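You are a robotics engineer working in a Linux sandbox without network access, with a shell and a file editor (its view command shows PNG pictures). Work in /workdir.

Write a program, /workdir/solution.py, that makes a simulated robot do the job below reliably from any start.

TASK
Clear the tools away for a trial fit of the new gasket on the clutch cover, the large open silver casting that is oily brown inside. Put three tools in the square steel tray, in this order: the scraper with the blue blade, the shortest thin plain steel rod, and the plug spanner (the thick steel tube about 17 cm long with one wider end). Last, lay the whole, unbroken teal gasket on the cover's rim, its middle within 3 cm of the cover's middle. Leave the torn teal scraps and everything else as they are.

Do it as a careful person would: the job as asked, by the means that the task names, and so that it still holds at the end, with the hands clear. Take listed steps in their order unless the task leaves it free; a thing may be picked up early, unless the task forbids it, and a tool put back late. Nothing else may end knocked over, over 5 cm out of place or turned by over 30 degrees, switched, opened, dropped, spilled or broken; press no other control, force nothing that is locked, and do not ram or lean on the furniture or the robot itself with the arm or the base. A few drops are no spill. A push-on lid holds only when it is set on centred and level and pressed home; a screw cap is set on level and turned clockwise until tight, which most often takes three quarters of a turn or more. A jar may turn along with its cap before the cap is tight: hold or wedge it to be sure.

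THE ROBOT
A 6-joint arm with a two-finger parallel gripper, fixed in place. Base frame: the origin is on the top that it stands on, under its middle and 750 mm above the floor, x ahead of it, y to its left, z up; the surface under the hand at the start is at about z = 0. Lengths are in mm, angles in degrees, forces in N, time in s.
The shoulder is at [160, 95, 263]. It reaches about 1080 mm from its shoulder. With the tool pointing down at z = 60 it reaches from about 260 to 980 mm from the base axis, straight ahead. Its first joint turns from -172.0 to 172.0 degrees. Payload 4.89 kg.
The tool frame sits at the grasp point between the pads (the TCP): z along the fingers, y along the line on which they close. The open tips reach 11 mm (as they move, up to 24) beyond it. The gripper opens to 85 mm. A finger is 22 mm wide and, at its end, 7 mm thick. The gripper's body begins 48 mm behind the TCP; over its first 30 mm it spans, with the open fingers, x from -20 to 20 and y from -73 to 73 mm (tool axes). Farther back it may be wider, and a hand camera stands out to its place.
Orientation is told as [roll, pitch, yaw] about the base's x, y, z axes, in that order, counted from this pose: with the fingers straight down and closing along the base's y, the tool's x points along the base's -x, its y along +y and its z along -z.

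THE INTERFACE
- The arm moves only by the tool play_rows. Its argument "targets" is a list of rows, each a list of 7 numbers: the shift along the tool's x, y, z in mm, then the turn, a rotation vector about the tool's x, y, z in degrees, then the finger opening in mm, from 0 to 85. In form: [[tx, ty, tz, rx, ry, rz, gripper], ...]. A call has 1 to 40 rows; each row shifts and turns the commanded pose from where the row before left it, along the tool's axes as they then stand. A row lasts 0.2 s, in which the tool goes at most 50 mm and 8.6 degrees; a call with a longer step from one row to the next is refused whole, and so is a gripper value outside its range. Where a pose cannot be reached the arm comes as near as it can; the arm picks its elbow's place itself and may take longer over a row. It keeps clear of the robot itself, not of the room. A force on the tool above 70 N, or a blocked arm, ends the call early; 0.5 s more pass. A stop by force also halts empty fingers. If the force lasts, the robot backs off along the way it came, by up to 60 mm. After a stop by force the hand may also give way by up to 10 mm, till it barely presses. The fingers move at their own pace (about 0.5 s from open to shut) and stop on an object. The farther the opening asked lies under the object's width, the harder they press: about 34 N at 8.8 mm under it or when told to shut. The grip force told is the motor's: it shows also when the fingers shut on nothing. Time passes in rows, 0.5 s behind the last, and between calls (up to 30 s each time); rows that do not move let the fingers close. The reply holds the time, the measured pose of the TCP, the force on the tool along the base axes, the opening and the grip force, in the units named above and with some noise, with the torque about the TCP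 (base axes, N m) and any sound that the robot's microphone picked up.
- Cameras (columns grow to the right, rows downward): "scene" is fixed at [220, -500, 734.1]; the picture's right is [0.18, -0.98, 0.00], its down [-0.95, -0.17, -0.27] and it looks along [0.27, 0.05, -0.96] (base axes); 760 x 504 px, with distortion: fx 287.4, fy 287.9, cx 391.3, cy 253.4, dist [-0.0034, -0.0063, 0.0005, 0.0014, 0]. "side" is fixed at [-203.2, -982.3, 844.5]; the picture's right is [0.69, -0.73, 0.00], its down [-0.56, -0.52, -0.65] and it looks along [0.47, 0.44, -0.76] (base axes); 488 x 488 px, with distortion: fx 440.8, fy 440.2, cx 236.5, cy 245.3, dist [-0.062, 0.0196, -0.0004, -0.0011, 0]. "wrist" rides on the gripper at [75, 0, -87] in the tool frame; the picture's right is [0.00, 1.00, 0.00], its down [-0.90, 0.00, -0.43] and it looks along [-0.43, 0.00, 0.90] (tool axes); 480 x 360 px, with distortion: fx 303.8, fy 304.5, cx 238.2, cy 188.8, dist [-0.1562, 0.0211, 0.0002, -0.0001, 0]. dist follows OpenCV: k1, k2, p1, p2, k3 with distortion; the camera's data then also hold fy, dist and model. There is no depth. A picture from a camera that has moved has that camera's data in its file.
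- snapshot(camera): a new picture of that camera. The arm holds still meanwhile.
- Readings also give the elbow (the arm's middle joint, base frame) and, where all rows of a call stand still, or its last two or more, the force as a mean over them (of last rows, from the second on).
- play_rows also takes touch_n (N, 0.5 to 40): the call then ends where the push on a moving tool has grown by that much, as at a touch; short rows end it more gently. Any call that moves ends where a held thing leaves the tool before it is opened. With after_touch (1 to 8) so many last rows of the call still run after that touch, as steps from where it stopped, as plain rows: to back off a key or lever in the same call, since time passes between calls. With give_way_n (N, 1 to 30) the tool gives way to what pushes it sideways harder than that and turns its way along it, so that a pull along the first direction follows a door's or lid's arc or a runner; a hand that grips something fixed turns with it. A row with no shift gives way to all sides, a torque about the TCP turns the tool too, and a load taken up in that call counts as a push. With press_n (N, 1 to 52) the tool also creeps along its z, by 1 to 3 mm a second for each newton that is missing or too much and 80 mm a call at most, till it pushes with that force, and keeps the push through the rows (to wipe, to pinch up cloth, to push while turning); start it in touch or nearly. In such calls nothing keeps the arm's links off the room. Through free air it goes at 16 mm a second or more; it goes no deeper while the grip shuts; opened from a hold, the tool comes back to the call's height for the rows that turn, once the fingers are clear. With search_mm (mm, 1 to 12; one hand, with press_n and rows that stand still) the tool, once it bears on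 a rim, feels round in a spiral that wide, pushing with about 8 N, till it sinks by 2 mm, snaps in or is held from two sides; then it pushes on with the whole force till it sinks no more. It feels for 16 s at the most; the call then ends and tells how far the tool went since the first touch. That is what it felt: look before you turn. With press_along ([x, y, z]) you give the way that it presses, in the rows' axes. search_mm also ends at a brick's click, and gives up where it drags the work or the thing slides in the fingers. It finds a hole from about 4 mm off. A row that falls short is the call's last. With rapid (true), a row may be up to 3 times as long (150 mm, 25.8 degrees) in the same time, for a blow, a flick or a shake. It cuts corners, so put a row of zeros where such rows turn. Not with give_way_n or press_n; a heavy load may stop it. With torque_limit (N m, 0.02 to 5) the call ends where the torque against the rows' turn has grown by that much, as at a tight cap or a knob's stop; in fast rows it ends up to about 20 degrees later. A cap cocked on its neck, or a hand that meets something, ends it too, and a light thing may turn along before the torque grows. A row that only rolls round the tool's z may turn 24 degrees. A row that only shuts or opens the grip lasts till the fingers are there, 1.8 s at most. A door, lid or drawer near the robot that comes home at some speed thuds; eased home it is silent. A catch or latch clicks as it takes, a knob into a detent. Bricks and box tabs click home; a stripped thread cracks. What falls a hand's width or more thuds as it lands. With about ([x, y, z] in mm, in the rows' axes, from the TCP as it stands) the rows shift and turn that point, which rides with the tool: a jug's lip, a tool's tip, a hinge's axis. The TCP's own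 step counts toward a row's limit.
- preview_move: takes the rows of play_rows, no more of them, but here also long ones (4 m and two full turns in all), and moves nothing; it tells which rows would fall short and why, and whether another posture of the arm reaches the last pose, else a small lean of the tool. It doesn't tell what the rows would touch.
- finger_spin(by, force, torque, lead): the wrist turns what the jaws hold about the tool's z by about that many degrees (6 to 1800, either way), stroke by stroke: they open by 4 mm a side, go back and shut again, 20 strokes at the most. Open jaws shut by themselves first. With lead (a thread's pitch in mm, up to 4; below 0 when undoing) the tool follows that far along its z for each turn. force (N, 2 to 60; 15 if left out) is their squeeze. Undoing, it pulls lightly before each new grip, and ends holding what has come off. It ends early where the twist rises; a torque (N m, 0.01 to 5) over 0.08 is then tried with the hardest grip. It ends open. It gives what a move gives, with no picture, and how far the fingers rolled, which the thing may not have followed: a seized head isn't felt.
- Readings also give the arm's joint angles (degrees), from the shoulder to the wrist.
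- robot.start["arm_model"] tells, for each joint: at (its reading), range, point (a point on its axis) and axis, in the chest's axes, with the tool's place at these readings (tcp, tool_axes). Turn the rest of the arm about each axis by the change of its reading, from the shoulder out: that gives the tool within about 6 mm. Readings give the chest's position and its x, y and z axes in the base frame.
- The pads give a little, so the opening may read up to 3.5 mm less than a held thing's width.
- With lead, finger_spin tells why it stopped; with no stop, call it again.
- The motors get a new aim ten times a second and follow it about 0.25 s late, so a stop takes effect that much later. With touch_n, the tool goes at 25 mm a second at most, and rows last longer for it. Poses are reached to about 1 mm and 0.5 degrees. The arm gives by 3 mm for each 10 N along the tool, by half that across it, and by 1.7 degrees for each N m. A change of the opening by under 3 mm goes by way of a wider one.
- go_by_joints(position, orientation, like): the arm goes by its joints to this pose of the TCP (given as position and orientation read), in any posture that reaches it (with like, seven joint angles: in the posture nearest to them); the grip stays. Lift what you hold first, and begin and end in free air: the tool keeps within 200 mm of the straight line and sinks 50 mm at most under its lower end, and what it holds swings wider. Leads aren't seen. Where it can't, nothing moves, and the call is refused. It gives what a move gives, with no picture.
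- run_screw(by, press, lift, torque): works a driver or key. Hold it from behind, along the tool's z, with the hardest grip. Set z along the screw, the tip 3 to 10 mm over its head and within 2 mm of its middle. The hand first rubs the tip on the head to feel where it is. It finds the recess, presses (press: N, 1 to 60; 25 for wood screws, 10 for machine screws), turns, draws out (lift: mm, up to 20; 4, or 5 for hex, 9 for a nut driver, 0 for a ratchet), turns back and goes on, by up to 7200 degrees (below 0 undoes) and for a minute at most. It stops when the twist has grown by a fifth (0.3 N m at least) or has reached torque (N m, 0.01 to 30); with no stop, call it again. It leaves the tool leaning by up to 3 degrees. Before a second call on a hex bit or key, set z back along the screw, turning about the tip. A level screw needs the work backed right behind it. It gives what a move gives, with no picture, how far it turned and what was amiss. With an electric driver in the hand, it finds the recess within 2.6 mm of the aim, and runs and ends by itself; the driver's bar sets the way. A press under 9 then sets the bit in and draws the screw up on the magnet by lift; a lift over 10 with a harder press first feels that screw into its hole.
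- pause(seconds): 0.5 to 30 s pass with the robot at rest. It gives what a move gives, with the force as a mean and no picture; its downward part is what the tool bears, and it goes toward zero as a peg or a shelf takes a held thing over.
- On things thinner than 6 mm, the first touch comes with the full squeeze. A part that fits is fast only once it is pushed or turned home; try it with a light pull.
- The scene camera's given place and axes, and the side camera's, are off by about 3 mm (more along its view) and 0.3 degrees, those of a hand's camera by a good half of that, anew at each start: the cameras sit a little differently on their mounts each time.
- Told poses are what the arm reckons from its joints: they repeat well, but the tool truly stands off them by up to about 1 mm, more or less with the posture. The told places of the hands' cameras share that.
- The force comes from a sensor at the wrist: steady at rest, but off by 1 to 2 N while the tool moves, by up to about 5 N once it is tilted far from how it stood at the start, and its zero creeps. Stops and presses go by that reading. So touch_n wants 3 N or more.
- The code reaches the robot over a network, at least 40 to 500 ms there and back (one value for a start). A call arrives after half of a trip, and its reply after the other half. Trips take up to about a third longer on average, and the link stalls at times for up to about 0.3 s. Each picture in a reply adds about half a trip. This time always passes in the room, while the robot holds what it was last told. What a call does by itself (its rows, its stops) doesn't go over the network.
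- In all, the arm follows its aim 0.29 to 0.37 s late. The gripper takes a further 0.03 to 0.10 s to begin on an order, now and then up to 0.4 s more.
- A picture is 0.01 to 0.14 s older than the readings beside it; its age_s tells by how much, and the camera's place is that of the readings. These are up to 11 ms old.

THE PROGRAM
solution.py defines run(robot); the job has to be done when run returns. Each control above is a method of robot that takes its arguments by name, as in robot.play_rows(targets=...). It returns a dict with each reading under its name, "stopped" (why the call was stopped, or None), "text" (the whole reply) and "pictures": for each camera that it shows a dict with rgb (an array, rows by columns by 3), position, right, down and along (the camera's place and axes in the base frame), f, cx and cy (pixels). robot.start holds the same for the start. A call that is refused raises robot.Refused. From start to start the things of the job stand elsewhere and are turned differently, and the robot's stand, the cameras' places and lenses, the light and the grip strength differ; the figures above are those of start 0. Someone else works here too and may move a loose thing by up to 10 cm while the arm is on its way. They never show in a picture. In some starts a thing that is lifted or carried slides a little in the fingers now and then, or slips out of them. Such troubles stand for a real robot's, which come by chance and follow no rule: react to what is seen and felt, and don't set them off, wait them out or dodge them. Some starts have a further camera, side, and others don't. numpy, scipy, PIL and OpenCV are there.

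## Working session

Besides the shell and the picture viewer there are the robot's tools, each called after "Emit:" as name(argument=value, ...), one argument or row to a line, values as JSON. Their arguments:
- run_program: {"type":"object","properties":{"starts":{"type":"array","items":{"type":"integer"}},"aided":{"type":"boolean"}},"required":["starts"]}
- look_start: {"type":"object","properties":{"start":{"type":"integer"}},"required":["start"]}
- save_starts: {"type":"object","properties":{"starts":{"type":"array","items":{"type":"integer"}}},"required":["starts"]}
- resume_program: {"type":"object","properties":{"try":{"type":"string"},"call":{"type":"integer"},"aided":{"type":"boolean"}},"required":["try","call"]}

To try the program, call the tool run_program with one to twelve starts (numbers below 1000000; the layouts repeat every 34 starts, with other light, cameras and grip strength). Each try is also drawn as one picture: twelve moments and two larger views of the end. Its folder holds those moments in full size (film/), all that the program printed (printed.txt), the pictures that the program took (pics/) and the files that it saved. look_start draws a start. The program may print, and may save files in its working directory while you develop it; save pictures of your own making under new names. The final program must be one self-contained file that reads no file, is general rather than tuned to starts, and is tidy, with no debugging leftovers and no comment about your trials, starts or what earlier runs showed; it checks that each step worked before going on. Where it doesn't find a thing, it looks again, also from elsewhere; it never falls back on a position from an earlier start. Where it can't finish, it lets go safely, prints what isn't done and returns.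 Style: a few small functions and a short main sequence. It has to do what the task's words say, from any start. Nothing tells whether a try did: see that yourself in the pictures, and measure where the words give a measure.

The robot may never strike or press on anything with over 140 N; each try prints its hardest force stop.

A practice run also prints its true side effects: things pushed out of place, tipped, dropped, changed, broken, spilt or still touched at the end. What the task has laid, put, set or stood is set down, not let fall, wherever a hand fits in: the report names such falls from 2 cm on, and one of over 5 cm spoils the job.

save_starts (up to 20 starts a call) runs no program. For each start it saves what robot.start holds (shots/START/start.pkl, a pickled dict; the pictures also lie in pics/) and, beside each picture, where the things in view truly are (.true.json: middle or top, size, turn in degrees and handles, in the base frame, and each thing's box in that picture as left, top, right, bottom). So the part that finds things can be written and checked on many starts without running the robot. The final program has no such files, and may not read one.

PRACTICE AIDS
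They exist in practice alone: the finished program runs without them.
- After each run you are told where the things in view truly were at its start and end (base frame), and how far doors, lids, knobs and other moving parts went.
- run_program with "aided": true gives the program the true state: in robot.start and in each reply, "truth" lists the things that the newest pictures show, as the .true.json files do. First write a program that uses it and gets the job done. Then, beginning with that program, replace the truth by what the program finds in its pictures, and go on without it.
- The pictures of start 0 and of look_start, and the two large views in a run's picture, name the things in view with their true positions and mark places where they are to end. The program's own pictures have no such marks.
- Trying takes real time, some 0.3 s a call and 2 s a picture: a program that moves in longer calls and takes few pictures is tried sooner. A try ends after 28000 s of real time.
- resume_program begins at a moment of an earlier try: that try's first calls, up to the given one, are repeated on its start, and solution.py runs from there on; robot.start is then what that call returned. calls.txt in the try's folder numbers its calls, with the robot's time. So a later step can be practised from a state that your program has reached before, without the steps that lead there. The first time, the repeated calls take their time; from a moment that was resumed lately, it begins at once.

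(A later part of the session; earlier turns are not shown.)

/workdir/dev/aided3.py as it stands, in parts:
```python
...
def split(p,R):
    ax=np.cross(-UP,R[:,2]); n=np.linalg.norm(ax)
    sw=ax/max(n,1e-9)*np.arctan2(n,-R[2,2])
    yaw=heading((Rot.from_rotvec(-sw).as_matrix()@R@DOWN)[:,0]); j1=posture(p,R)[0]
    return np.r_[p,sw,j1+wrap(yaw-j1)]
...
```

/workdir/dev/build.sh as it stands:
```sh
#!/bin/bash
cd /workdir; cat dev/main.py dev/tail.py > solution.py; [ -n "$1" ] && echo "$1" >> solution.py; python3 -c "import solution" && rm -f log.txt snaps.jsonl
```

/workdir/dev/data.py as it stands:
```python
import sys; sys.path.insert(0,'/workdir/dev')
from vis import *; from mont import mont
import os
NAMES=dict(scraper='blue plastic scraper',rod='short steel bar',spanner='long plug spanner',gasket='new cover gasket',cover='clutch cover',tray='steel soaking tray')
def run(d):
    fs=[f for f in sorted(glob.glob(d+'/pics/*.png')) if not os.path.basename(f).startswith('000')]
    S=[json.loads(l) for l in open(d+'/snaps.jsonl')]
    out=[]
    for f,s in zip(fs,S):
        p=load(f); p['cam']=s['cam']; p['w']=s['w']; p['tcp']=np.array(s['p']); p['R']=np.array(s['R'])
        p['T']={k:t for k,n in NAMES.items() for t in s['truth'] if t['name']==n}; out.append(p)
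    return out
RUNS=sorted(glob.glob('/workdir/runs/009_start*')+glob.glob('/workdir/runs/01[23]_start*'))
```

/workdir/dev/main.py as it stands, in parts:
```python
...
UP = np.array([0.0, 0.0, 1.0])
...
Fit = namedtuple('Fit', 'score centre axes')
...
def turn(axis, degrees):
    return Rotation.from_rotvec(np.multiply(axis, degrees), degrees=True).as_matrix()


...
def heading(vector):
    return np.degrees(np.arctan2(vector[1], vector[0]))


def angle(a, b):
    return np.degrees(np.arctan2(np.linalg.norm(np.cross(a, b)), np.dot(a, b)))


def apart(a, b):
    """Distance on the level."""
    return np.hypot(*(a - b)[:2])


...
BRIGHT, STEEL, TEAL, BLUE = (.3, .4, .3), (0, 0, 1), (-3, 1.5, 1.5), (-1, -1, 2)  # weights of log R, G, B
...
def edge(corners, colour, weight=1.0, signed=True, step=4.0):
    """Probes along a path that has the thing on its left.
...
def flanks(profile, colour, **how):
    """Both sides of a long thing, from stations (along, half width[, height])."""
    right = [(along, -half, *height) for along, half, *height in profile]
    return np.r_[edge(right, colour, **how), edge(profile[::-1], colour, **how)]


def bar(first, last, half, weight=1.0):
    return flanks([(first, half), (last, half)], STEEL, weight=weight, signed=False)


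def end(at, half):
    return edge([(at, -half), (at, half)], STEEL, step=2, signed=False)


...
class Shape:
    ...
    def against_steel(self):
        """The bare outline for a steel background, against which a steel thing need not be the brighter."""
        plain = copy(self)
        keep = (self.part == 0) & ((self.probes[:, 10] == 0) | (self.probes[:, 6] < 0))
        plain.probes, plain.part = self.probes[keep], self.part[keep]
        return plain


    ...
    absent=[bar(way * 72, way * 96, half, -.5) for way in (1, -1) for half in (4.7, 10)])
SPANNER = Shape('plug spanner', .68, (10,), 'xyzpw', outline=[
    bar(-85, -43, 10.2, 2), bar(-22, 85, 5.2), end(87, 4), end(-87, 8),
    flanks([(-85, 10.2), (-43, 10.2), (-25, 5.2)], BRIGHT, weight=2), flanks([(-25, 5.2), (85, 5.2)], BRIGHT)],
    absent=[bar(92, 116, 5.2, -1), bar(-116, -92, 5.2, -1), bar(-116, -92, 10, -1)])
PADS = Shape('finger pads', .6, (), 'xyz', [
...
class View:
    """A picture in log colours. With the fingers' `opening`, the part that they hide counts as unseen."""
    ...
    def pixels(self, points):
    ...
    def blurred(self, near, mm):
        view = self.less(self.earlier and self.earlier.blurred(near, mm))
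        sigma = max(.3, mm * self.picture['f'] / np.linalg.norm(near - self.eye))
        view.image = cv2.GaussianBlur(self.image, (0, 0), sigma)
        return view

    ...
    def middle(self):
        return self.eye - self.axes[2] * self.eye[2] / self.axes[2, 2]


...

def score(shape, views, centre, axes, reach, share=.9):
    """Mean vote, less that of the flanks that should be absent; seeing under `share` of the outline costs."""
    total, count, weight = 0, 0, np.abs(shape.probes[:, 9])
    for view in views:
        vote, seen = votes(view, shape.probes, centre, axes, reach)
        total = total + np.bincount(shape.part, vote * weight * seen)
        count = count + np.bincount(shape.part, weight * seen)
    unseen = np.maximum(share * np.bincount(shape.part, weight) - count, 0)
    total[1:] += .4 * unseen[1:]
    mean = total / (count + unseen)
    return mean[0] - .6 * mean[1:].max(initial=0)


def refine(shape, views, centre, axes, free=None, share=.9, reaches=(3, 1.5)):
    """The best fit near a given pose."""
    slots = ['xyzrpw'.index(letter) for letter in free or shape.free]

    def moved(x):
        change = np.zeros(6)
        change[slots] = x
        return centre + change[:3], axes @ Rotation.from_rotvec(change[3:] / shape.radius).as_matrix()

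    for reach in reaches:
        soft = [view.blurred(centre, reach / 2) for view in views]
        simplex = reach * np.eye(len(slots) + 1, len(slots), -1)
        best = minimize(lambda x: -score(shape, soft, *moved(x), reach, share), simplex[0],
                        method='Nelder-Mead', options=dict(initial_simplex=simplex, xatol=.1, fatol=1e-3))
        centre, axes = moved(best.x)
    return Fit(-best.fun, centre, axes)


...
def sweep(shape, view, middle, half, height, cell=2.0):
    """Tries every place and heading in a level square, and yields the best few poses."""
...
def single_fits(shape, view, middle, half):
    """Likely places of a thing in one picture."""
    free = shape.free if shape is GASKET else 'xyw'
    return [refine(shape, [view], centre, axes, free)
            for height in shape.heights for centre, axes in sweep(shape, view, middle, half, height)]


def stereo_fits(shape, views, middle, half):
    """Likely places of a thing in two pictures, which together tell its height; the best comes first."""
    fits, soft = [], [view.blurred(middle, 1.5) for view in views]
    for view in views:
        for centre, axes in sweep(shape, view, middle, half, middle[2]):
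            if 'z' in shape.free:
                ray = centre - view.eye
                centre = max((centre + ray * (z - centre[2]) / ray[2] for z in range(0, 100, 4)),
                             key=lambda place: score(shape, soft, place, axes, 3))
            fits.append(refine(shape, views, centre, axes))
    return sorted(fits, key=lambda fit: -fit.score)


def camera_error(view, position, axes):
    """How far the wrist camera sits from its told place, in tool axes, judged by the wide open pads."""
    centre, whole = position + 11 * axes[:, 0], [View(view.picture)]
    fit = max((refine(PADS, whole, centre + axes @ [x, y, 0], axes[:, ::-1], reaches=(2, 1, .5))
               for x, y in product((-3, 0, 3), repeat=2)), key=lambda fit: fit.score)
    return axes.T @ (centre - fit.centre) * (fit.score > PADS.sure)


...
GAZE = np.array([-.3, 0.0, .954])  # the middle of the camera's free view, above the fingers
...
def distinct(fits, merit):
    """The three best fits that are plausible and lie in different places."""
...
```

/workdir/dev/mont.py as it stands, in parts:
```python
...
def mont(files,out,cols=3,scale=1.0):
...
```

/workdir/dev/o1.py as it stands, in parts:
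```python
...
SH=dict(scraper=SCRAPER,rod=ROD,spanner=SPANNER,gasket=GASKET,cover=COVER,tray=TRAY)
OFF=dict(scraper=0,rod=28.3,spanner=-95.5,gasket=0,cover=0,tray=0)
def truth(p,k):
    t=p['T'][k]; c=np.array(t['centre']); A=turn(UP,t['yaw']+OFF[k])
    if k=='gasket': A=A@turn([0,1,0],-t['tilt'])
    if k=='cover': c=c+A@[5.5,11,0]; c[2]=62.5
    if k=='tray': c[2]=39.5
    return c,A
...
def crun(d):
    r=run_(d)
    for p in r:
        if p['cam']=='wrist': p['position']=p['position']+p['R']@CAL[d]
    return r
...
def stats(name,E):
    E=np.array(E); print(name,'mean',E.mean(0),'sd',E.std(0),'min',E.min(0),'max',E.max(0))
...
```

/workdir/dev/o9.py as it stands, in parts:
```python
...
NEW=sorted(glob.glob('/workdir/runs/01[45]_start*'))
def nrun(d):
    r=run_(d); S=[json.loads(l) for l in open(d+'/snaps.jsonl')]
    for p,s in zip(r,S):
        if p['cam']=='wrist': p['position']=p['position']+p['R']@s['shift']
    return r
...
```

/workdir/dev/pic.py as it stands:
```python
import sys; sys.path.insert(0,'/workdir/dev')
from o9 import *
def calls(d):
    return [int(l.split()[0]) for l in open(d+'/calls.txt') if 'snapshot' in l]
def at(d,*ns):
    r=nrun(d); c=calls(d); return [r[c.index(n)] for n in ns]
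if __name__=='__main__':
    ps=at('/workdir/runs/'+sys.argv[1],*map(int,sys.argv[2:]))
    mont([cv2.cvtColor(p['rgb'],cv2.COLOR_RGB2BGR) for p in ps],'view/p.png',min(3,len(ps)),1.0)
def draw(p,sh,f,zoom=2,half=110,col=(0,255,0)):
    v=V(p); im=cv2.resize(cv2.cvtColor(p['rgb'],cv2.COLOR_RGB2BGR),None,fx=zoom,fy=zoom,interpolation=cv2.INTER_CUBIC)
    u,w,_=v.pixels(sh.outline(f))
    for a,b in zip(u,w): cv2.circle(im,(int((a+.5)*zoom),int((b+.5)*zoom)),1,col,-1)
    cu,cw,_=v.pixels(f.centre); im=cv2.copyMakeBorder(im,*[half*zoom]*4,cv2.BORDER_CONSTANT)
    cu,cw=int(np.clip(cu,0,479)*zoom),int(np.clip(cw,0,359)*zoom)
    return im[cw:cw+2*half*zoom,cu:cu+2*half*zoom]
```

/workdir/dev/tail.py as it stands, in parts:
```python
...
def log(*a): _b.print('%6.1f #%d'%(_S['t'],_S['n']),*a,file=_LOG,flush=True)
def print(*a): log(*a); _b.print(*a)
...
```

View /workdir/view/p.png

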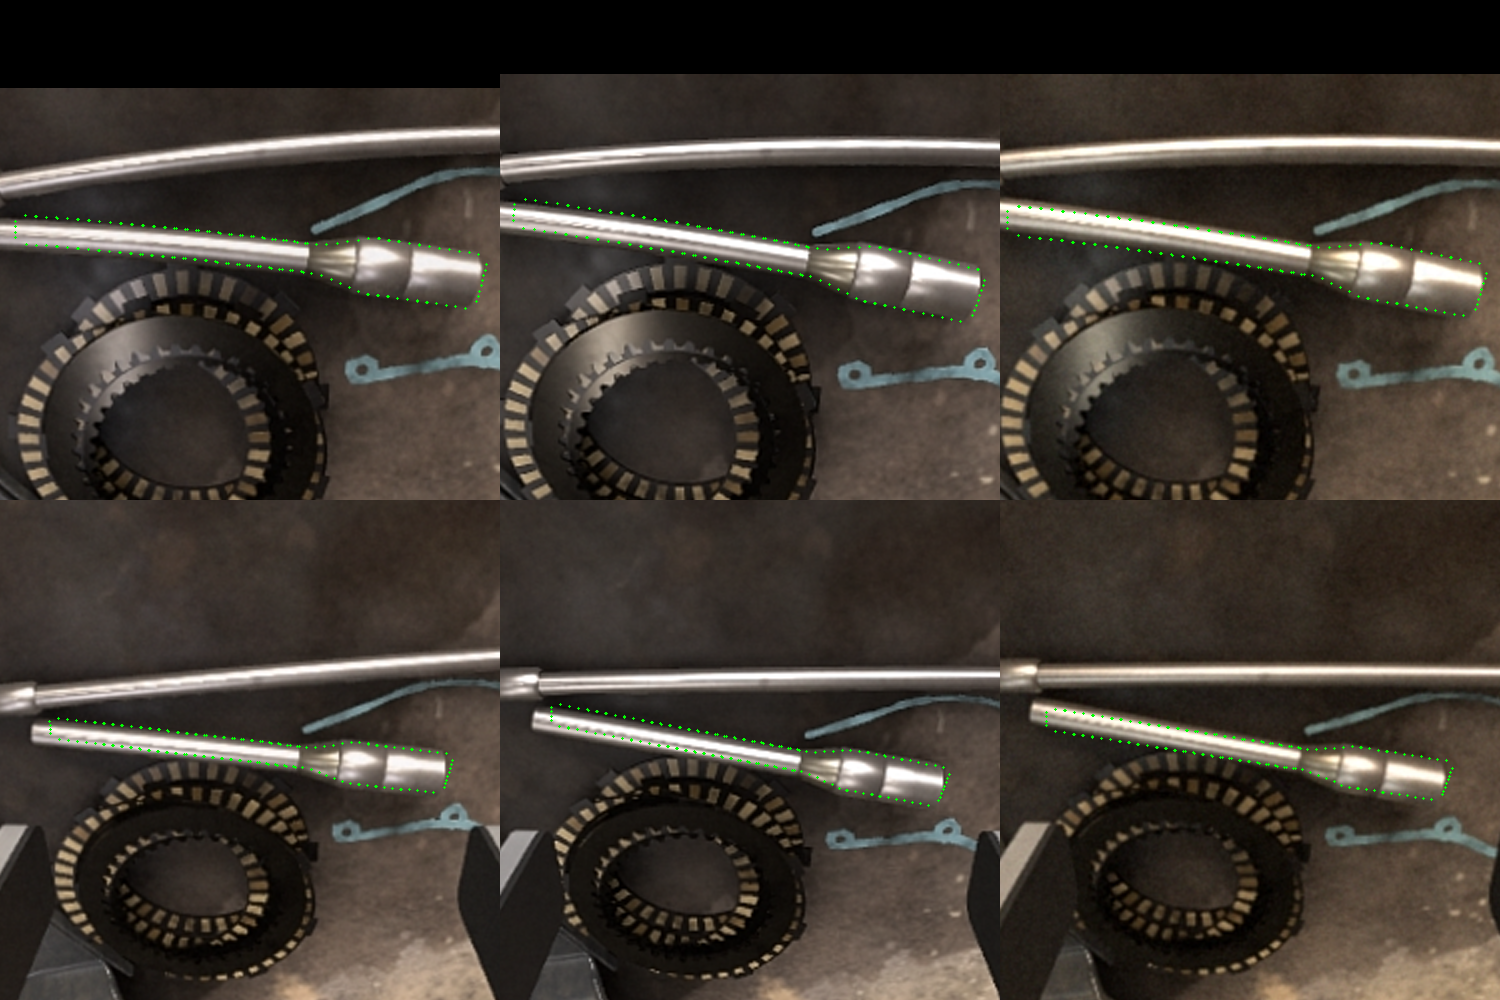

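```bash
cd /workdir && python3 - <<'E'
s=open('dev/main.py').read()
a=s.index("def stereo_fits("); b=s.index("def camera_error(")
s=s[:a]+'''def look_alikes(view, centre, axes):
    """Poses at other heights and slopes that one picture cannot tell from a level one."""
    rays = centre + np.outer([-60, 60], axes[:, 0]) - view.eye
    for height, rise in product(range(0, 100, 4), range(-30, 31, 10)):
        tail, head = view.eye + rays * ((height + np.array([-rise, rise]) - view.eye[2]) / rays[:, 2])[:, None]
        yield (head + tail) / 2, turn(UP, heading(head - tail)) @ turn([0, 1, 0], angle(head - tail, UP) - 90)


def stereo_fits(shape, views, middle, half):
    """Likely places of a thing in two pictures, which together tell its height; the best comes first."""
    fits, soft = [], [view.blurred(middle, 1.5) for view in views]
    for view in views:
        for pose in sweep(shape, view, middle, half, middle[2]):
            if 'z' in shape.free:
                pose = max(look_alikes(view, *pose), key=lambda other: score(shape, soft, *other, 3))
            fits.append(refine(shape, views, *pose))
    best = max(fits, key=lambda fit: fit.score)
    fits += [refine(shape, views, best.centre + shift * best.axes[:, 0], best.axes) for shift in (-6, 0, 6)]
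    return sorted(fits, key=lambda fit: -fit.score)


'''+s[b:]
open('dev/main.py','w').write(s)
E
cat > dev/o16.py <<'E'
from pic import *
import main_v1 as old
def one(d):
    out={}
    for k,key in (('scraper','stereo scraper'),('rod','stereo short'),('spanner','stereo plug'),('gasket','stereo gasket')):
        if d in NEW:
            n=[int(l.split('#')[1].split()[0]) for l in open(d+'/log.txt') if key in l][0]; ps=at(d,n-2,n)
        else:
            r=crun(d); ps=[r[i] for i in dict(scraper=(5,6),rod=(15,16),spanner=(25,26),gasket=(37,38))[k]]
        c,A=truth(ps[1],k); t0=time.time(); m=c+[3,-3,0]; m[2]=dict(scraper=70,rod=15,spanner=10,gasket=43)[k]
        f=stereo_fits(SH[k],[V(p) for p in ps],m,50)[0]; t=time.time()-t0
        g=old.stereo_fits(SH[k],[old.View(p,p['w']) for p in ps],m,50)[0]
        out[k]=[f.score,*err(k,f,c,A),angle(f.axes[:,0],UP)-90,t]; out[k+' old']=[g.score,*err(k,g,c,A),angle(g.axes[:,0],UP)-90]
    return out
if __name__=='__main__':
    O=Pool(2).map(one,NEW+GOOD[8:])
    for k in O[0]: stats(k,[o[k] for o in O])
    print(np.array([o['spanner'] for o in O[:7]]))
    ps=at('/workdir/runs/017_start9',127,129); c,A=truth(ps[1],'spanner')
    for sh in (SPANNER,SPANNER.against_steel()):
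        f=stereo_fits(sh,[V(p) for p in ps],np.r_[c[:2],10],50)[0]; print(f.score,err('spanner',f,c,A),angle(f.axes[:,0],UP)-90)
E
python3 dev/o16.py
```

```text
scraper mean [ 0.94 -0.64 -0.56  0.02 -0.12  0.4   1.08] sd [0.01 0.91 0.53 1.16 0.28 0.77 0.05] min [ 0.92 -2.35 -1.91 -1.82 -0.67 -1.28  0.97] max [0.96 0.79 0.61 2.18 0.7  2.3  1.22]
scraper old mean [ 0.94 -0.79 -0.53  0.06 -0.14  0.16] sd [0.01 1.49 0.58 1.4  0.26 0.65] min [ 0.91 -5.26 -2.13 -1.82 -0.64 -1.4 ] max [0.96 1.57 0.55 4.   0.37 1.31]
rod mean [ 0.75  0.85 -0.04  1.66 -0.49 -0.29  1.09] sd [0.03 1.92 0.72 1.37 0.64 1.97 0.07] min [ 0.68 -3.31 -1.19 -0.76 -2.25 -3.22  0.99] max [0.79 3.82 1.47 6.   0.1  7.   1.21]
rod old mean [ 0.75  0.82  0.03  1.27 -0.46 -0.53] sd [0.03 2.68 0.71 1.37 0.69 1.32] min [ 0.7  -5.61 -1.19 -0.81 -2.27 -2.75] max [0.8  5.13 1.49 3.71 0.71 2.32]
spanner mean [ 0.82 -0.57 -2.34 -0.53  0.17  0.89  1.24] sd [0.03 2.05 1.21 2.87 0.48 3.67 0.08] min [ 0.76 -5.23 -4.6  -7.37 -1.   -5.74  1.1 ] max [ 0.86  2.34 -0.39  5.16  0.93  8.31  1.35]
spanner old mean [ 0.81 -1.62 -2.6   1.9  -0.03 -1.44] sd [0.03 2.07 1.4  2.35 0.71 3.11] min [ 0.75 -6.06 -4.68 -1.94 -1.1  -7.14] max [ 0.86  1.01 -0.51  7.86  0.93  5.18]
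gasket mean [ 0.97 -0.39  0.55  0.06 -0.06 -7.13  1.53] sd [0.01 0.96 0.74 0.67 0.18 0.27 0.08] min [ 0.96 -2.79 -1.08 -1.44 -0.39 -7.56  1.4 ] max [ 0.98  1.25  2.22  1.46  0.32 -6.38  1.68]
gasket old mean [ 0.97 -0.4   0.54  0.07 -0.06 -7.12] sd [0.01 0.95 0.74 0.62 0.18 0.29] min [ 0.96 -2.79 -1.08 -1.44 -0.39 -7.65] max [ 0.98  1.26  2.29  1.46  0.32 -6.38]
[[ 0.86 -5.23 -4.18  1.23 -0.45 -0.3   1.35]
 [ 0.83 -0.59 -4.6  -3.94  0.14  7.36  1.31]
 [ 0.84  0.86 -3.3  -5.12  0.2   8.31  1.22]
 [ 0.78 -1.98 -4.29 -0.69 -0.6   5.57  1.32]
 [ 0.85 -4.26 -2.69  0.43 -0.06 -0.2   1.25]
 [ 0.84 -4.53 -3.02  0.25 -0.34  1.2   1.14]
 [ 0.82 -2.09 -2.42 -7.06 -0.13  7.03  1.17]]
0.6146357760947551 [ 4.19  1.01 17.41 -2.45] 1.9524268739993857
0.6425247010740723 [ 1.38  1.63 11.43 -1.24] -10.117321331137447
```

```bash
cd /workdir && python3 - <<'E'
s=open('dev/main.py').read()
a=s.index("def look_alikes("); b=s.index("def camera_error(")
s=s[:a]+'''def look_alikes(view, centre, axes):
    """Poses at other heights and slopes that one picture cannot tell from a level one."""
    rays = centre + np.outer([-60, 60], axes[:, 0]) - view.eye
    for height, rise in product(range(0, 100, 4), range(-30, 31, 6)):
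        tail, head = view.eye + rays * ((height + np.array([-rise, rise]) - view.eye[2]) / rays[:, 2])[:, None]
        yield (head + tail) / 2, turn(UP, heading(head - tail)) @ turn([0, 1, 0], angle(head - tail, UP) - 90)


def preference(fit):
    """Most things lie level, so a sloping fit has to be clearly better."""
    return fit.score - .08 * (abs(fit.axes[2, 0]) > .01)


def stereo_fits(shape, views, middle, half):
    """Likely places of a thing in two pictures, which together tell its height; the best comes first."""
    fits, soft = [], [view.blurred(middle, 1.5) for view in views]
    for view in views:
        for pose in sweep(shape, view, middle, half, middle[2]):
            poses = look_alikes(view, *pose) if 'z' in shape.free else [pose]
            rough = max((Fit(score(shape, soft, *other, 3), *other) for other in poses), key=preference)
            fits.append(refine(shape, views, rough.centre, rough.axes))
    _, centre, axes = max(fits, key=preference)
    fits += [refine(shape, views, centre + shift * axes[:, 0], axes) for shift in (-6, 0, 6)]
    return sorted(fits, key=preference, reverse=True)


'''+s[b:]
s=s.replace("'xyzpw'","'xyzw'")
open('dev/main.py','w').write(s)
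E
python3 dev/o16.py | grep -v old
```

```text
scraper mean [ 0.94 -0.51 -0.48 -0.21 -0.13  0.    1.06] sd [0.01 0.91 0.41 1.06 0.21 0.   0.07] min [ 0.92 -2.1  -1.14 -2.24 -0.71  0.    0.98] max [0.96 1.44 0.31 1.8  0.42 0.   1.21]
rod mean [ 0.75  1.3   0.08  0.66 -0.4   0.    1.06] sd [0.03 1.64 0.76 1.3  0.65 0.   0.07] min [ 0.69 -3.   -1.45 -1.57 -2.28  0.    0.94] max [0.79 3.63 1.3  3.07 0.74 0.   1.18]
spanner mean [ 0.8  -0.43 -2.49  0.38 -0.03  0.    1.22] sd [0.03 3.55 1.43 1.38 1.24 0.   0.05] min [ 0.74 -7.24 -6.09 -3.23 -3.54  0.    1.15] max [ 0.86  6.98 -0.83  2.77  0.88  0.    1.29]
gasket mean [ 0.97 -0.39  0.55  0.03 -0.05 -7.14  1.62] sd [0.01 0.97 0.75 0.67 0.17 0.27 0.08] min [ 0.96 -2.79 -1.12 -1.44 -0.39 -7.48  1.44] max [ 0.98  1.45  2.22  1.41  0.32 -6.38  1.79]
[[ 0.86 -5.02 -4.09  1.25 -0.45  0.    1.28]
 [ 0.77 -6.47 -6.09 -3.23 -3.54  0.    1.26]
 [ 0.81 -6.   -2.89 -1.48  0.09  0.    1.29]
 [ 0.75  3.64 -5.38  1.57 -3.1   0.    1.22]
 [ 0.85 -4.08 -2.92  0.94 -0.47  0.    1.25]
 [ 0.74 -7.24 -2.97 -2.44 -2.4   0.    1.16]
 [ 0.82 -4.46 -3.69  0.33  0.32  0.    1.25]]
0.6451456370698947 [ 2.06  1.07 15.75 -1.95] 0.0
0.6600213828169952 [-77.36  19.81   3.33 172.52] 0.0
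```

```bash
cd /workdir && cat > dev/o17.py <<'E'
from pic import *
def rect(p,c,A,z):
    xs,ys=np.meshgrid(np.arange(-110,110,1/6),np.arange(25,-25,-1/6))
    P=np.r_[c[:2],0]+xs[...,None]*A[:,0]+ys[...,None]*A[:,1]; P[...,2]=np.interp(xs,[-60,87],z)
    u,v,_=V(p).pixels(P); return cv2.remap(np.float32(p['rgb']),u,v,cv2.INTER_CUBIC)
acc=[[],[],[],[]]
for d in NEW+GOOD[8:]:
    if d in NEW:
        n=[int(l.split('#')[1].split()[0]) for l in open(d+'/log.txt') if 'stereo plug' in l][0]; ps=at(d,n-2,n); o=0
    else: ps=crun(d)[25:27]; o=2
    c,A=truth(ps[1],'spanner')
    for i,p in enumerate(ps): acc[o+i].append(rect(p,c,A,(10,6)))
ims=[]
for a in acc:
    im=np.uint8(np.clip((np.mean(a,0)/255)**.7*255,0,255))[...,::-1].copy()
    for x,y,_ in SPANNER.probes[SPANNER.part==0,:3]: cv2.circle(im,(int((x+110)*6),int((25-y+2.5)*6)),1,(0,255,0),-1)
    for x in range(-100,101,20): cv2.putText(im,str(x),(int((x+110)*6),295),0,.4,(0,255,255)); cv2.line(im,((x+110)*6,275),((x+110)*6,300),(0,255,255))
    ims.append(im)
mont(ims,'view/p.png',1)
E
python3 dev/o17.py
```

```text
(no output)
```

View /workdir/view/p.png

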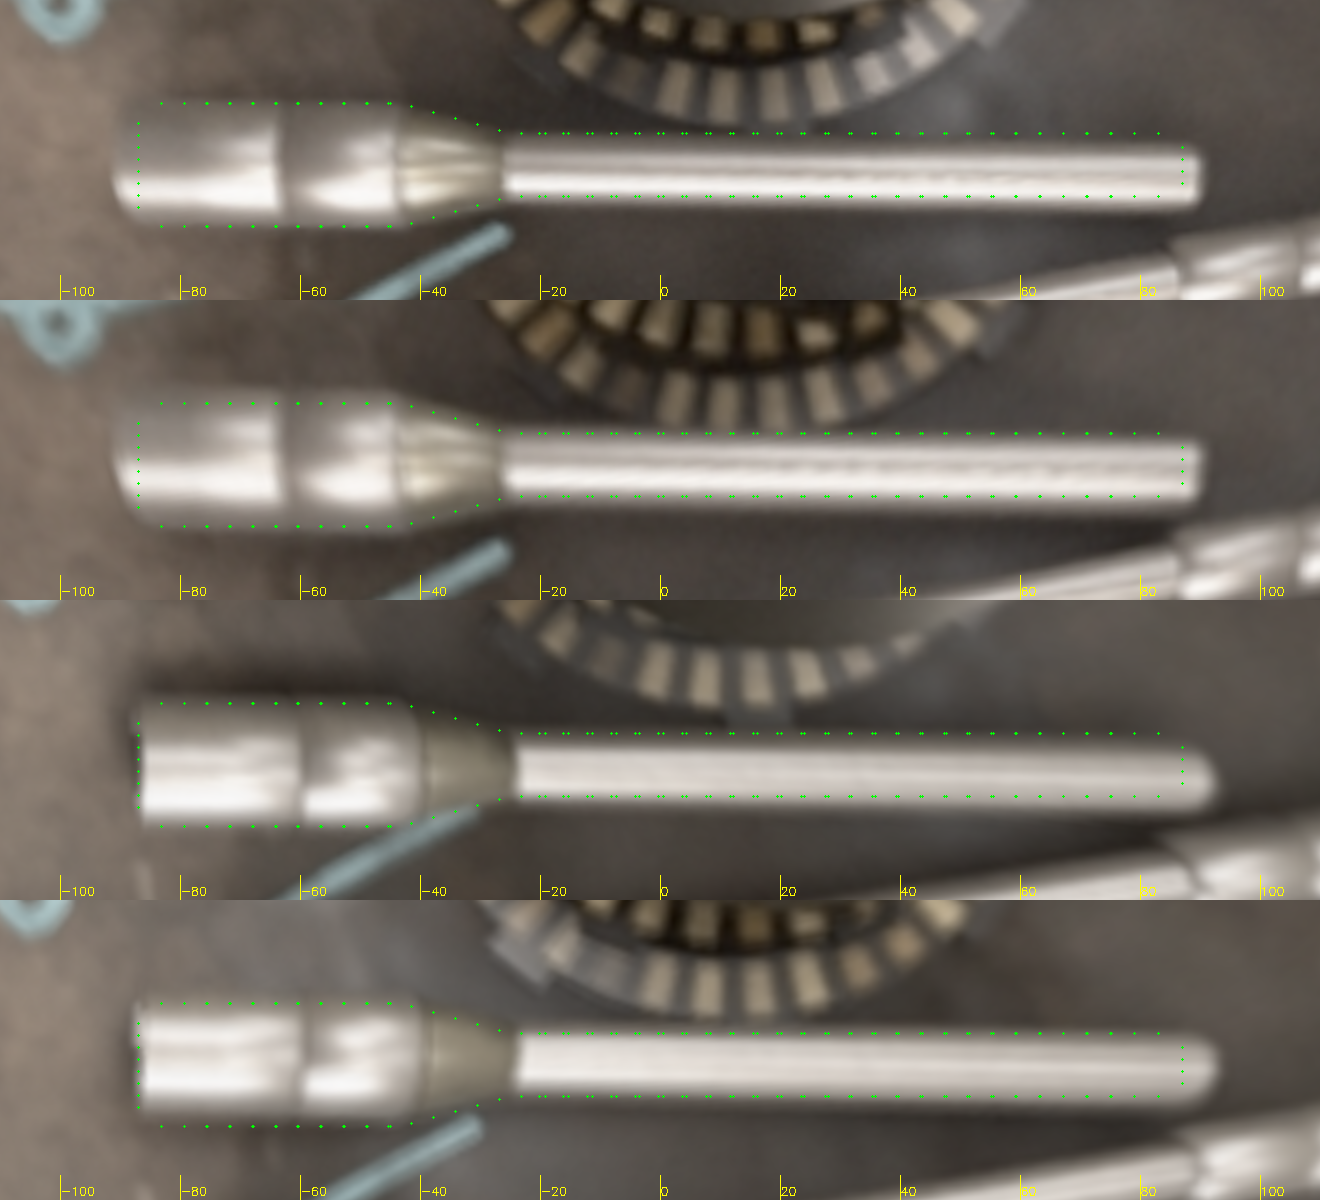

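```bash
cd /workdir && python3 - <<'E'
s=open('dev/main.py').read()
def rep(a,b,n=1):
    global s
    assert s.count(a)==n,(a,s.count(a)); s=s.replace(a,b)
rep("bar(-85, -43, 10.2, 2), bar(-22, 85, 5.2), end(87, 4), end(-87, 8),","bar(-85, -43, 10.2, 2), bar(-22, 87, 5.2), end(90, 4, 3), end(-88, 8),")
rep("flanks([(-25, 5.2), (85, 5.2)], BRIGHT)]","flanks([(-25, 5.2), (87, 5.2)], BRIGHT)]")
rep("absent=[bar(92, 116, 5.2, -1), bar(-116, -92, 5.2, -1), bar(-116, -92, 10, -1)]","absent=[bar(95, 119, 5.2, -1), bar(-117, -93, 5.2, -1), bar(-117, -93, 10, -1)]")
rep('''def end(at, half):
    return edge([(at, -half), (at, half)], STEEL, step=2, signed=False)''','''def end(at, half, weight=1.0):
    return edge([(at, -half), (at, half)], STEEL, weight, signed=False, step=2)''')
open('dev/main.py','w').write(s)
E
sed -i 's/spanner=-95.5/spanner=-96.2/' dev/o1.py; sed -i "s/-95.5/-96.2/" dev/tail.py
python3 dev/o16.py | grep -v "old\|gasket\|scraper"; cp dev/main.py dev/main_v2.py; python3 - <<'E'
s=open('/workdir/dev/main.py').read()
def rep(a,b,n=1):
    global s
    assert s.count(a)==n,(a,s.count(a)); s=s.replace(a,b)
rep("def score(shape, views, centre, axes, reach, share=.9):","def score(shape, views, centre, axes, reach, share=.9, doubt=.6):")
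rep("return mean[0] - .6 * mean","return mean[0] - doubt * mean")
rep("*moved(x), reach, share), simplex[0]","*moved(x), reach, share, 0), simplex[0]")
rep("return Fit(-best.fun, centre, axes)","return Fit(score(shape, soft, centre, axes, reach, share), centre, axes)")
open('/workdir/dev/main.py','w').write(s)
E
python3 dev/o16.py | grep -v "old\|gasket\|scraper"
```

```text
rod mean [ 0.75  1.3   0.08  0.66 -0.4   0.    1.18] sd [0.03 1.64 0.76 1.3  0.65 0.   0.06] min [ 0.69 -3.   -1.45 -1.57 -2.28  0.    1.09] max [0.79 3.63 1.3  3.07 0.74 0.   1.27]
spanner mean [ 0.81 -0.7  -2.74  0.94  0.68  0.    1.35] sd [0.05 1.84 1.89 1.64 1.12 0.   0.14] min [ 0.71 -7.15 -7.53 -1.13 -2.36  0.    1.15] max [ 0.89  1.9  -0.71  6.3   1.48  0.    1.66]
[[ 0.83 -1.34 -4.29  1.23  0.79  0.    1.23]
 [ 0.71 -0.28 -7.53  3.01 -1.99  0.    1.25]
 [ 0.74 -0.03 -6.88  6.3  -2.36  0.    1.3 ]
 [ 0.74 -2.56 -5.45  2.76 -1.65  0.    1.15]
 [ 0.8  -1.44 -3.58  2.57  0.21  0.    1.31]
 [ 0.77 -3.14 -3.82  1.7   0.13  0.    1.31]
 [ 0.74 -7.15 -3.27 -0.42  0.88  0.    1.19]]
0.5758952717535386 [ 1.45  0.67 16.96 -1.35] 0.0
0.6757571661748626 [-77.53  16.19   1.18 175.64] 0.0
rod mean [ 0.74  0.29  0.05  1.27 -0.48  0.    1.15] sd [0.03 2.51 0.75 1.47 0.69 0.   0.09] min [ 0.68 -5.54 -1.27 -1.29 -2.2   0.    0.97] max [0.79 4.06 1.52 3.46 0.69 0.   1.36]
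spanner mean [ 0.67 -0.9  -3.31  1.52  0.03  0.    1.34] sd [0.03 1.09 1.39 1.4  0.45 0.   0.15] min [ 0.6  -2.71 -6.27 -1.58 -0.74  0.    1.12] max [ 0.75  1.47 -1.69  3.29  0.54  0.    1.74]
[[ 0.69 -1.56 -5.03  2.87 -0.62  0.    1.57]
 [ 0.67 -1.38 -6.27  2.99 -0.5   0.    1.32]
 [ 0.68 -0.18 -5.17  2.6  -0.46  0.    1.74]
 [ 0.68 -2.39 -4.61  3.09 -0.46  0.    1.48]
 [ 0.68 -0.89 -4.13  3.21 -0.62  0.    1.28]
 [ 0.69 -1.99 -4.38  2.66 -0.74  0.    1.41]
 [ 0.66 -0.53 -5.19  3.29 -0.71  0.    1.33]]
0.5765964454967432 [ 4.37  1.61 19.2  -1.09] 0.0
0.6757571661748626 [-77.53  16.19   1.18 175.64] 0.0
```

```bash
cd /workdir && python3 - <<'E'
s=open('/workdir/dev/main.py').read()
def rep(a,b,n=1):
    global s
    assert s.count(a)==n,(a,s.count(a)); s=s.replace(a,b)
rep("absent=[bar(95, 119, 5.2, -1), bar(-117, -93, 5.2, -1), bar(-117, -93, 10, -1)]","absent=[flanks([(at, half), (at + 24, half)], BRIGHT, weight=-1) for at, half in ((95, 5), (-117, 5), (-117, 10))]")
open('/workdir/dev/main.py','w').write(s)
E
python3 dev/o16.py | grep -v "old\|gasket\|scraper\|rod"; cat > dev/o18.py <<'E'
from pic import *
def one(d):
    r=nrun(d); vs=[V(p) for p in r[:4]]; c,A=truth(r[3],'spanner')
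    fits=[f for v in vs for f in single_fits(SPANNER,v,v.middle(),300)]
    return d[-11:],[(round(float(f.score),2),int(apart(f.centre,c))) for f in distinct(fits,lambda f:f.score)]
if __name__=='__main__':
    for o in Pool(2).map(one,NEW+sorted(glob.glob('/workdir/runs/01[67]_*'))): print(o)
    d='/workdir/runs/017_start9'
    for n in (147,151,155,167,171,175):
        ps=at(d,n-2,n); m=(V(ps[0]).eye+235*ps[0]['R']@GAZE+V(ps[1]).eye+235*ps[1]['R']@GAZE)/2
        f=stereo_fits(SPANNER,[V(p) for p in ps],m,50)[0]; print(n,round(f.score,2),f.centre,f.axes[:,0])
E
python3 dev/o18.py
```

```text
spanner mean [ 0.93 -0.82 -3.35  1.36 -0.02  0.    1.25] sd [0.01 1.07 1.33 1.35 0.41 0.   0.06] min [ 0.9  -2.61 -5.93 -1.58 -0.78  0.    1.17] max [ 0.96  1.45 -1.62  3.41  0.5   0.    1.43]
[[ 0.94 -1.56 -5.03  2.87 -0.62  0.    1.28]
 [ 0.93 -1.17 -5.93  2.48 -0.42  0.    1.29]
 [ 0.93 -0.18 -5.2   2.74 -0.49  0.    1.24]
 [ 0.94 -2.4  -4.59  2.95 -0.49  0.    1.23]
 [ 0.93 -0.98 -4.17  3.09 -0.66  0.    1.26]
 [ 0.93 -1.97 -4.36  2.71 -0.78  0.    1.28]
 [ 0.93 -0.53 -5.22  3.41 -0.68  0.    1.25]]
0.4478836486228615 [ 49.1    0.47 -31.33  -2.12] 0.0
0.6757571661748626 [-77.53  16.19   1.18 175.64] 0.0
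('014_start30', [(0.88, 6), (0.57, 255), (0.46, 194)])
('015_start31', [(0.83, 3), (0.57, 249), (0.55, 451)])
('015_start32', [(0.88, 3), (0.55, 251), (0.46, 488)])
('015_start33', [(0.82, 2), (0.58, 251), (0.46, 222)])
('015_start36', [(0.83, 1), (0.58, 252), (0.54, 422)])
('015_start48', [(0.85, 4), (0.54, 465), (0.51, 167)])
('015_start57', [(0.81, 5), (0.55, 515), (0.47, 224)])
('/016_start1', [(0.88, 2), (0.53, 527), (0.51, 252)])
('017_start16', [(0.78, 5), (0.56, 74), (0.48, 219)])
('017_start23', [(0.85, 4), (0.57, 487), (0.55, 509)])
('/017_start3', [(0.88, 5), (0.56, 221), (0.55, 484)])
('/017_start9', [(0.86, 5), (0.55, 300), (0.51, 255)])
147 0.56 [ 132.97 -771.76    9.03] [0.06 1.   0.  ]
151 0.54 [ 278.01 -814.93    9.17] [ 0.72 -0.7   0.  ]
155 0.47 [ 232.8  -765.2    12.65] [ 0.62 -0.79  0.  ]
167 0.45 [ 543.88 -488.42    9.7 ] [-0.62 -0.79  0.  ]
171 0.56 [ 109.67 -466.86   19.31] [-0.75  0.67  0.  ]
175 0.68 [ 570.21 -784.56    1.5 ] [ 0.8   0.47 -0.37]
```

```bash
cd /workdir && sed -i "s/Shape('plug spanner', .68/Shape('plug spanner', .76/" dev/main.py && cat > dev/o19.py <<'E'
from pic import *
d='/workdir/runs/017_start9'
ims=[]
for ns in ((123,125),(127,129)):
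    ps=at(d,*ns); c,A=truth(ps[1],'spanner'); vs=[V(p) for p in ps]
    for sh in (SPANNER,SPANNER.against_steel()):
        f=max((refine(sh,vs,c+[0,0,dz],A@turn([0,1,0],-pitch),'xyzpw',reaches=(4,3,1.5)) for pitch in (15,20,25) for dz in (-5,5)),key=lambda f:f.score)
        print(ns,round(f.score,2),err('spanner',f,c,A),angle(f.axes[:,0],UP)-90)
        for g in stereo_fits(sh,vs,np.r_[c[:2],15],50)[:3]: print('     ',round(g.score,2),err('spanner',g,c,A),angle(g.axes[:,0],UP)-90)
    ims+=[draw(p,sh,f,2,110) for p in ps]
mont(ims,'view/p.png',4,.85)
E
python3 dev/o19.py
```

```text
(123, 125) 0.43 [-1.24  0.72  4.95  0.52] -13.548727488830068
      0.5 [-1.36  0.23 -0.85  0.12] 0.0
      0.48 [-1.33  0.21 -0.65  0.08] 0.0
      0.48 [-1.28 -0.1  -1.1  -0.2 ] 0.0
(123, 125) 0.79 [-1.37 -2.29  3.45  3.37] -17.94326847263325
      0.67 [ 8.94  0.25 15.78  1.24] 0.0
      0.67 [ 9.06  0.18 15.48  1.23] 0.0
      0.66 [ 7.5   0.4  18.14  1.04] 0.0
(127, 129) 0.51 [ 1.69  1.05  8.56 -0.89] -11.782154295156374
      0.45 [ 49.19   0.48 -31.47  -2.13] 0.0
      0.45 [ 49.25   0.45 -31.5   -2.09] 0.0
      0.44 [ 49.38   0.4  -31.62  -2.09] 0.0
(127, 129) 0.68 [-0.87 -2.06  3.9   2.91] -17.779453486488364
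      0.66 [-78.06  17.04   1.93 174.97] 0.0
      0.62 [-69.09  16.91  -0.22 174.57] 0.0
      0.61 [-68.95  16.97  -0.04 175.25] 0.0
```

View /workdir/view/p.png

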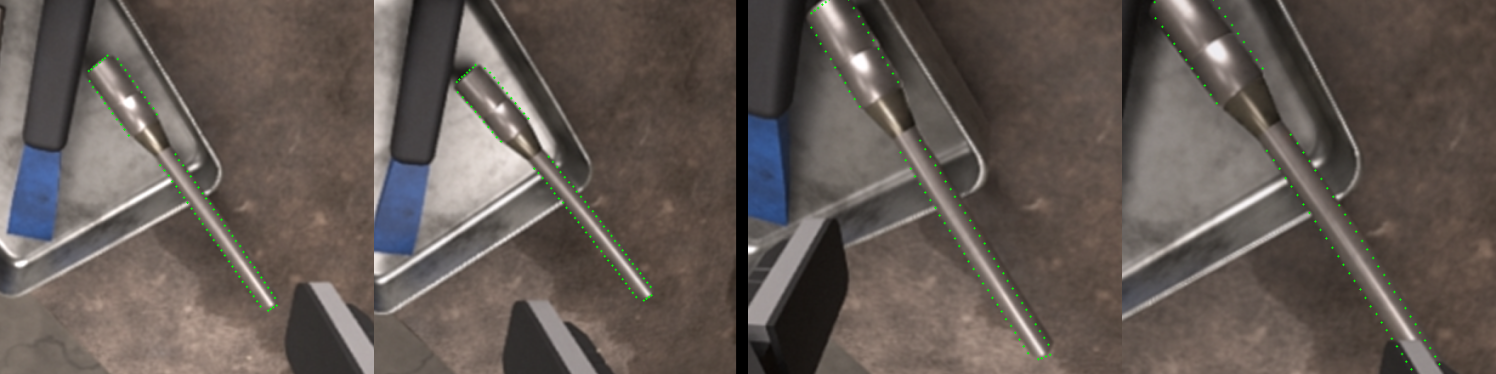

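```bash
cd /workdir && python3 - <<'E'
s=open('dev/main.py').read()
def rep(a,b,n=1):
    global s
    assert s.count(a)==n,(a,s.count(a)); s=s.replace(a,b)
a=s.index("def look_alikes("); b=s.index("def camera_error(")
s=s[:a]+'''def stereo_fits(shape, views, middle, half):
    """Likely places of a thing in two pictures, which together tell its height.

    The best comes first. Most things lie level, so a sloping fit has to be clearly better.
    """
    fits, soft = [], [view.blurred(middle, 1.5) for view in views]
    for view in views:
        for centre, axes in sweep(shape, view, middle, half, middle[2]):
            if 'z' in shape.free:
                ray = centre - view.eye
                centre = max((centre + ray * (z - centre[2]) / ray[2] for z in range(0, 100, 4)),
                             key=lambda place: score(shape, soft, place, axes, 3))
            fits.append(refine(shape, views, centre, axes))
    _, centre, axes = max(fits, key=lambda fit: fit.score)
    fits += [refine(shape, views, centre + shift * axes[:, 0], axes) for shift in (-6, 6)]
    if shape.free == 'xyzw':
        fits += [refine(shape, views, centre + lift * UP, axes @ turn([0, 1, 0], slope), 'xyzpw', reaches=(6, 3, 1.5))
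                 for slope, lift in product((-20, 20), (-15, 15))]
    return sorted(fits, key=lambda fit: .08 * (abs(fit.axes[2, 0]) > .01) - fit.score)


'''+s[b:]
open('dev/main.py','w').write(s)
E
python3 dev/o19.py;  python3 dev/o16.py | grep -v "old\|gasket" | head -3
```

```text
(123, 125) 0.43 [-1.24  0.72  4.95  0.52] -13.548727488830068
      0.53 [-63.71   9.37 -30.22   0.54] 0.0
      0.51 [-55.47   9.41 -31.95   0.83] 0.0
      0.48 [-51.49   9.1  -21.59   0.29] 0.0
(123, 125) 0.79 [-1.37 -2.29  3.45  3.37] -17.94326847263325
      0.67 [ 8.94  0.25 15.78  1.24] 0.0
      0.66 [ 7.5   0.4  18.14  1.04] 0.0
      0.65 [-67.61  13.43   2.43 177.69] 0.0
(127, 129) 0.51 [ 1.69  1.05  8.56 -0.89] -11.782154295156374
      0.45 [ 49.19   0.48 -31.47  -2.13] 0.0
      0.45 [ 49.25   0.45 -31.5   -2.09] 0.0
      0.44 [ 49.38   0.4  -31.62  -2.09] 0.0
(127, 129) 0.68 [-0.87 -2.06  3.9   2.91] -17.779453486488364
      0.66 [-78.06  17.04   1.93 174.97] 0.0
      0.61 [-68.95  16.97  -0.04 175.25] 0.0
      0.56 [-63.26  17.28   1.77 174.42] 0.0
scraper mean [ 0.94 -0.51 -0.51 -0.24 -0.16  0.03  1.13] sd [0.01 0.93 0.41 1.09 0.23 0.12 0.09] min [ 0.92 -2.17 -1.14 -2.24 -0.73  0.    0.98] max [0.96 1.44 0.31 1.8  0.42 0.56 1.35]
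rod mean [ 0.73  0.29 -0.01  1.2  -0.5   0.    1.09] sd [0.03 2.45 0.79 1.34 0.71 0.   0.06] min [ 0.68 -5.54 -1.27 -1.29 -2.2   0.    0.99] max [0.79 3.46 1.52 3.46 0.69 0.   1.22]
spanner mean [ 0.93 -0.73 -3.3   1.34  0.    0.05  1.31] sd [0.01 0.99 1.34 1.34 0.41 0.26 0.1 ] min [ 0.9  -2.61 -5.92 -1.64 -0.78 -0.53  1.17] max [ 0.96  1.54 -1.59  3.41  0.5   0.44  1.54]
```

```bash
cd /workdir && python3 - <<'E'
s=open('dev/main.py').read()
def rep(a,b,n=1):
    global s
    assert s.count(a)==n,(a,s.count(a)); s=s.replace(a,b)
rep('''        fits += [refine(shape, views, centre + lift * UP, axes @ turn([0, 1, 0], slope), 'xyzpw', reaches=(6, 3, 1.5))
                 for slope, lift in product((-20, 20), (-15, 15))]
''','''        for slope in (-30, -15, 15, 30):
            tipped = axes @ turn([0, 1, 0], slope)
            places = (centre + axes @ [x, 0, z] + (centre - view.eye) * depth for view in views
                      for x, z, depth in product((-8, 0, 8), [0], np.arange(-.15, .16, .02)))
            place = max(places, key=lambda place: score(shape, soft, place, tipped, 3))
            fits.append(refine(shape, views, place, tipped, 'xyzpw'))
''')
open('dev/main.py','w').write(s)
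E
python3 dev/o19.py | grep -A1 "^("
```

```text
(123, 125) 0.43 [-1.24  0.72  4.95  0.52] -13.548727488830068
      0.62 [-22.79  14.98 -74.27   2.24] 24.825941320696813
--
(123, 125) 0.79 [-1.37 -2.29  3.45  3.37] -17.94326847263325
      0.67 [ 8.94  0.25 15.78  1.24] 0.0
--
(127, 129) 0.51 [ 1.69  1.05  8.56 -0.89] -11.782154295156374
      0.45 [ 49.19   0.48 -31.47  -2.13] 0.0
--
(127, 129) 0.68 [-0.87 -2.06  3.9   2.91] -17.779453486488364
      0.66 [-78.06  17.04   1.93 174.97] 0.0
```

```bash
cd /workdir && python3 - <<'E'
s=open('dev/main.py').read()
def rep(a,b,n=1):
    global s
    assert s.count(a)==n,(a,s.count(a)); s=s.replace(a,b)
a=s.index("        for slope in (-30, -15, 15, 30):"); b=s.index("    return sorted(fits, key=lambda fit: .08")
s=s[:a]+'''        for slope, pivot in product((-20, 20), (-70, 0, 70)):
            tipped = axes @ turn([0, 1, 0], slope)
            fits.append(refine(shape, views, centre + pivot * (axes - tipped)[:, 0], tipped, 'xyzpw'))
'''+s[b:]
rep("lambda fit: .08 *","lambda fit: .04 *")
open('dev/main.py','w').write(s)
E
python3 dev/o19.py | grep -A2 "^("; python3 dev/o16.py | grep -v "old\|gasket" | head -3
```

```text
(123, 125) 0.43 [-1.24  0.72  4.95  0.52] -13.548727488830068
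      0.53 [-63.71   9.37 -30.22   0.54] 0.0
      0.51 [-55.47   9.41 -31.95   0.83] 0.0
--
(123, 125) 0.79 [-1.37 -2.29  3.45  3.37] -17.94326847263325
      0.67 [ 8.94  0.25 15.78  1.24] 0.0
      0.66 [ 7.5   0.4  18.14  1.04] 0.0
--
(127, 129) 0.51 [ 1.69  1.05  8.56 -0.89] -11.782154295156374
      0.52 [ 47.02   1.63 -15.58  -0.86] -14.95288947962274
      0.45 [ 49.19   0.48 -31.47  -2.13] 0.0
--
(127, 129) 0.68 [-0.87 -2.06  3.9   2.91] -17.779453486488364
      0.66 [-78.06  17.04   1.93 174.97] 0.0
      0.69 [-77.01  20.57 -31.82 174.31] -17.839985097815216
scraper mean [ 0.94 -0.51 -0.53 -0.25 -0.16  0.04  1.07] sd [0.01 0.92 0.41 1.08 0.23 0.14 0.06] min [ 0.92 -2.1  -1.14 -2.24 -0.73 -0.15  0.91] max [0.96 1.41 0.31 1.8  0.42 0.47 1.18]
rod mean [ 0.73  0.29 -0.01  1.2  -0.5   0.    1.01] sd [0.03 2.45 0.79 1.34 0.71 0.   0.06] min [ 0.68 -5.54 -1.27 -1.29 -2.2   0.    0.91] max [0.79 3.46 1.52 3.46 0.69 0.   1.13]
spanner mean [ 0.93 -0.5  -3.28  1.06 -0.01  0.01  1.21] sd [0.01 1.1  1.37 1.57 0.42 0.11 0.09] min [ 0.9  -2.4  -5.93 -1.74 -0.78 -0.37  1.  ] max [ 0.96  1.83 -1.49  3.41  0.5   0.22  1.38]
```

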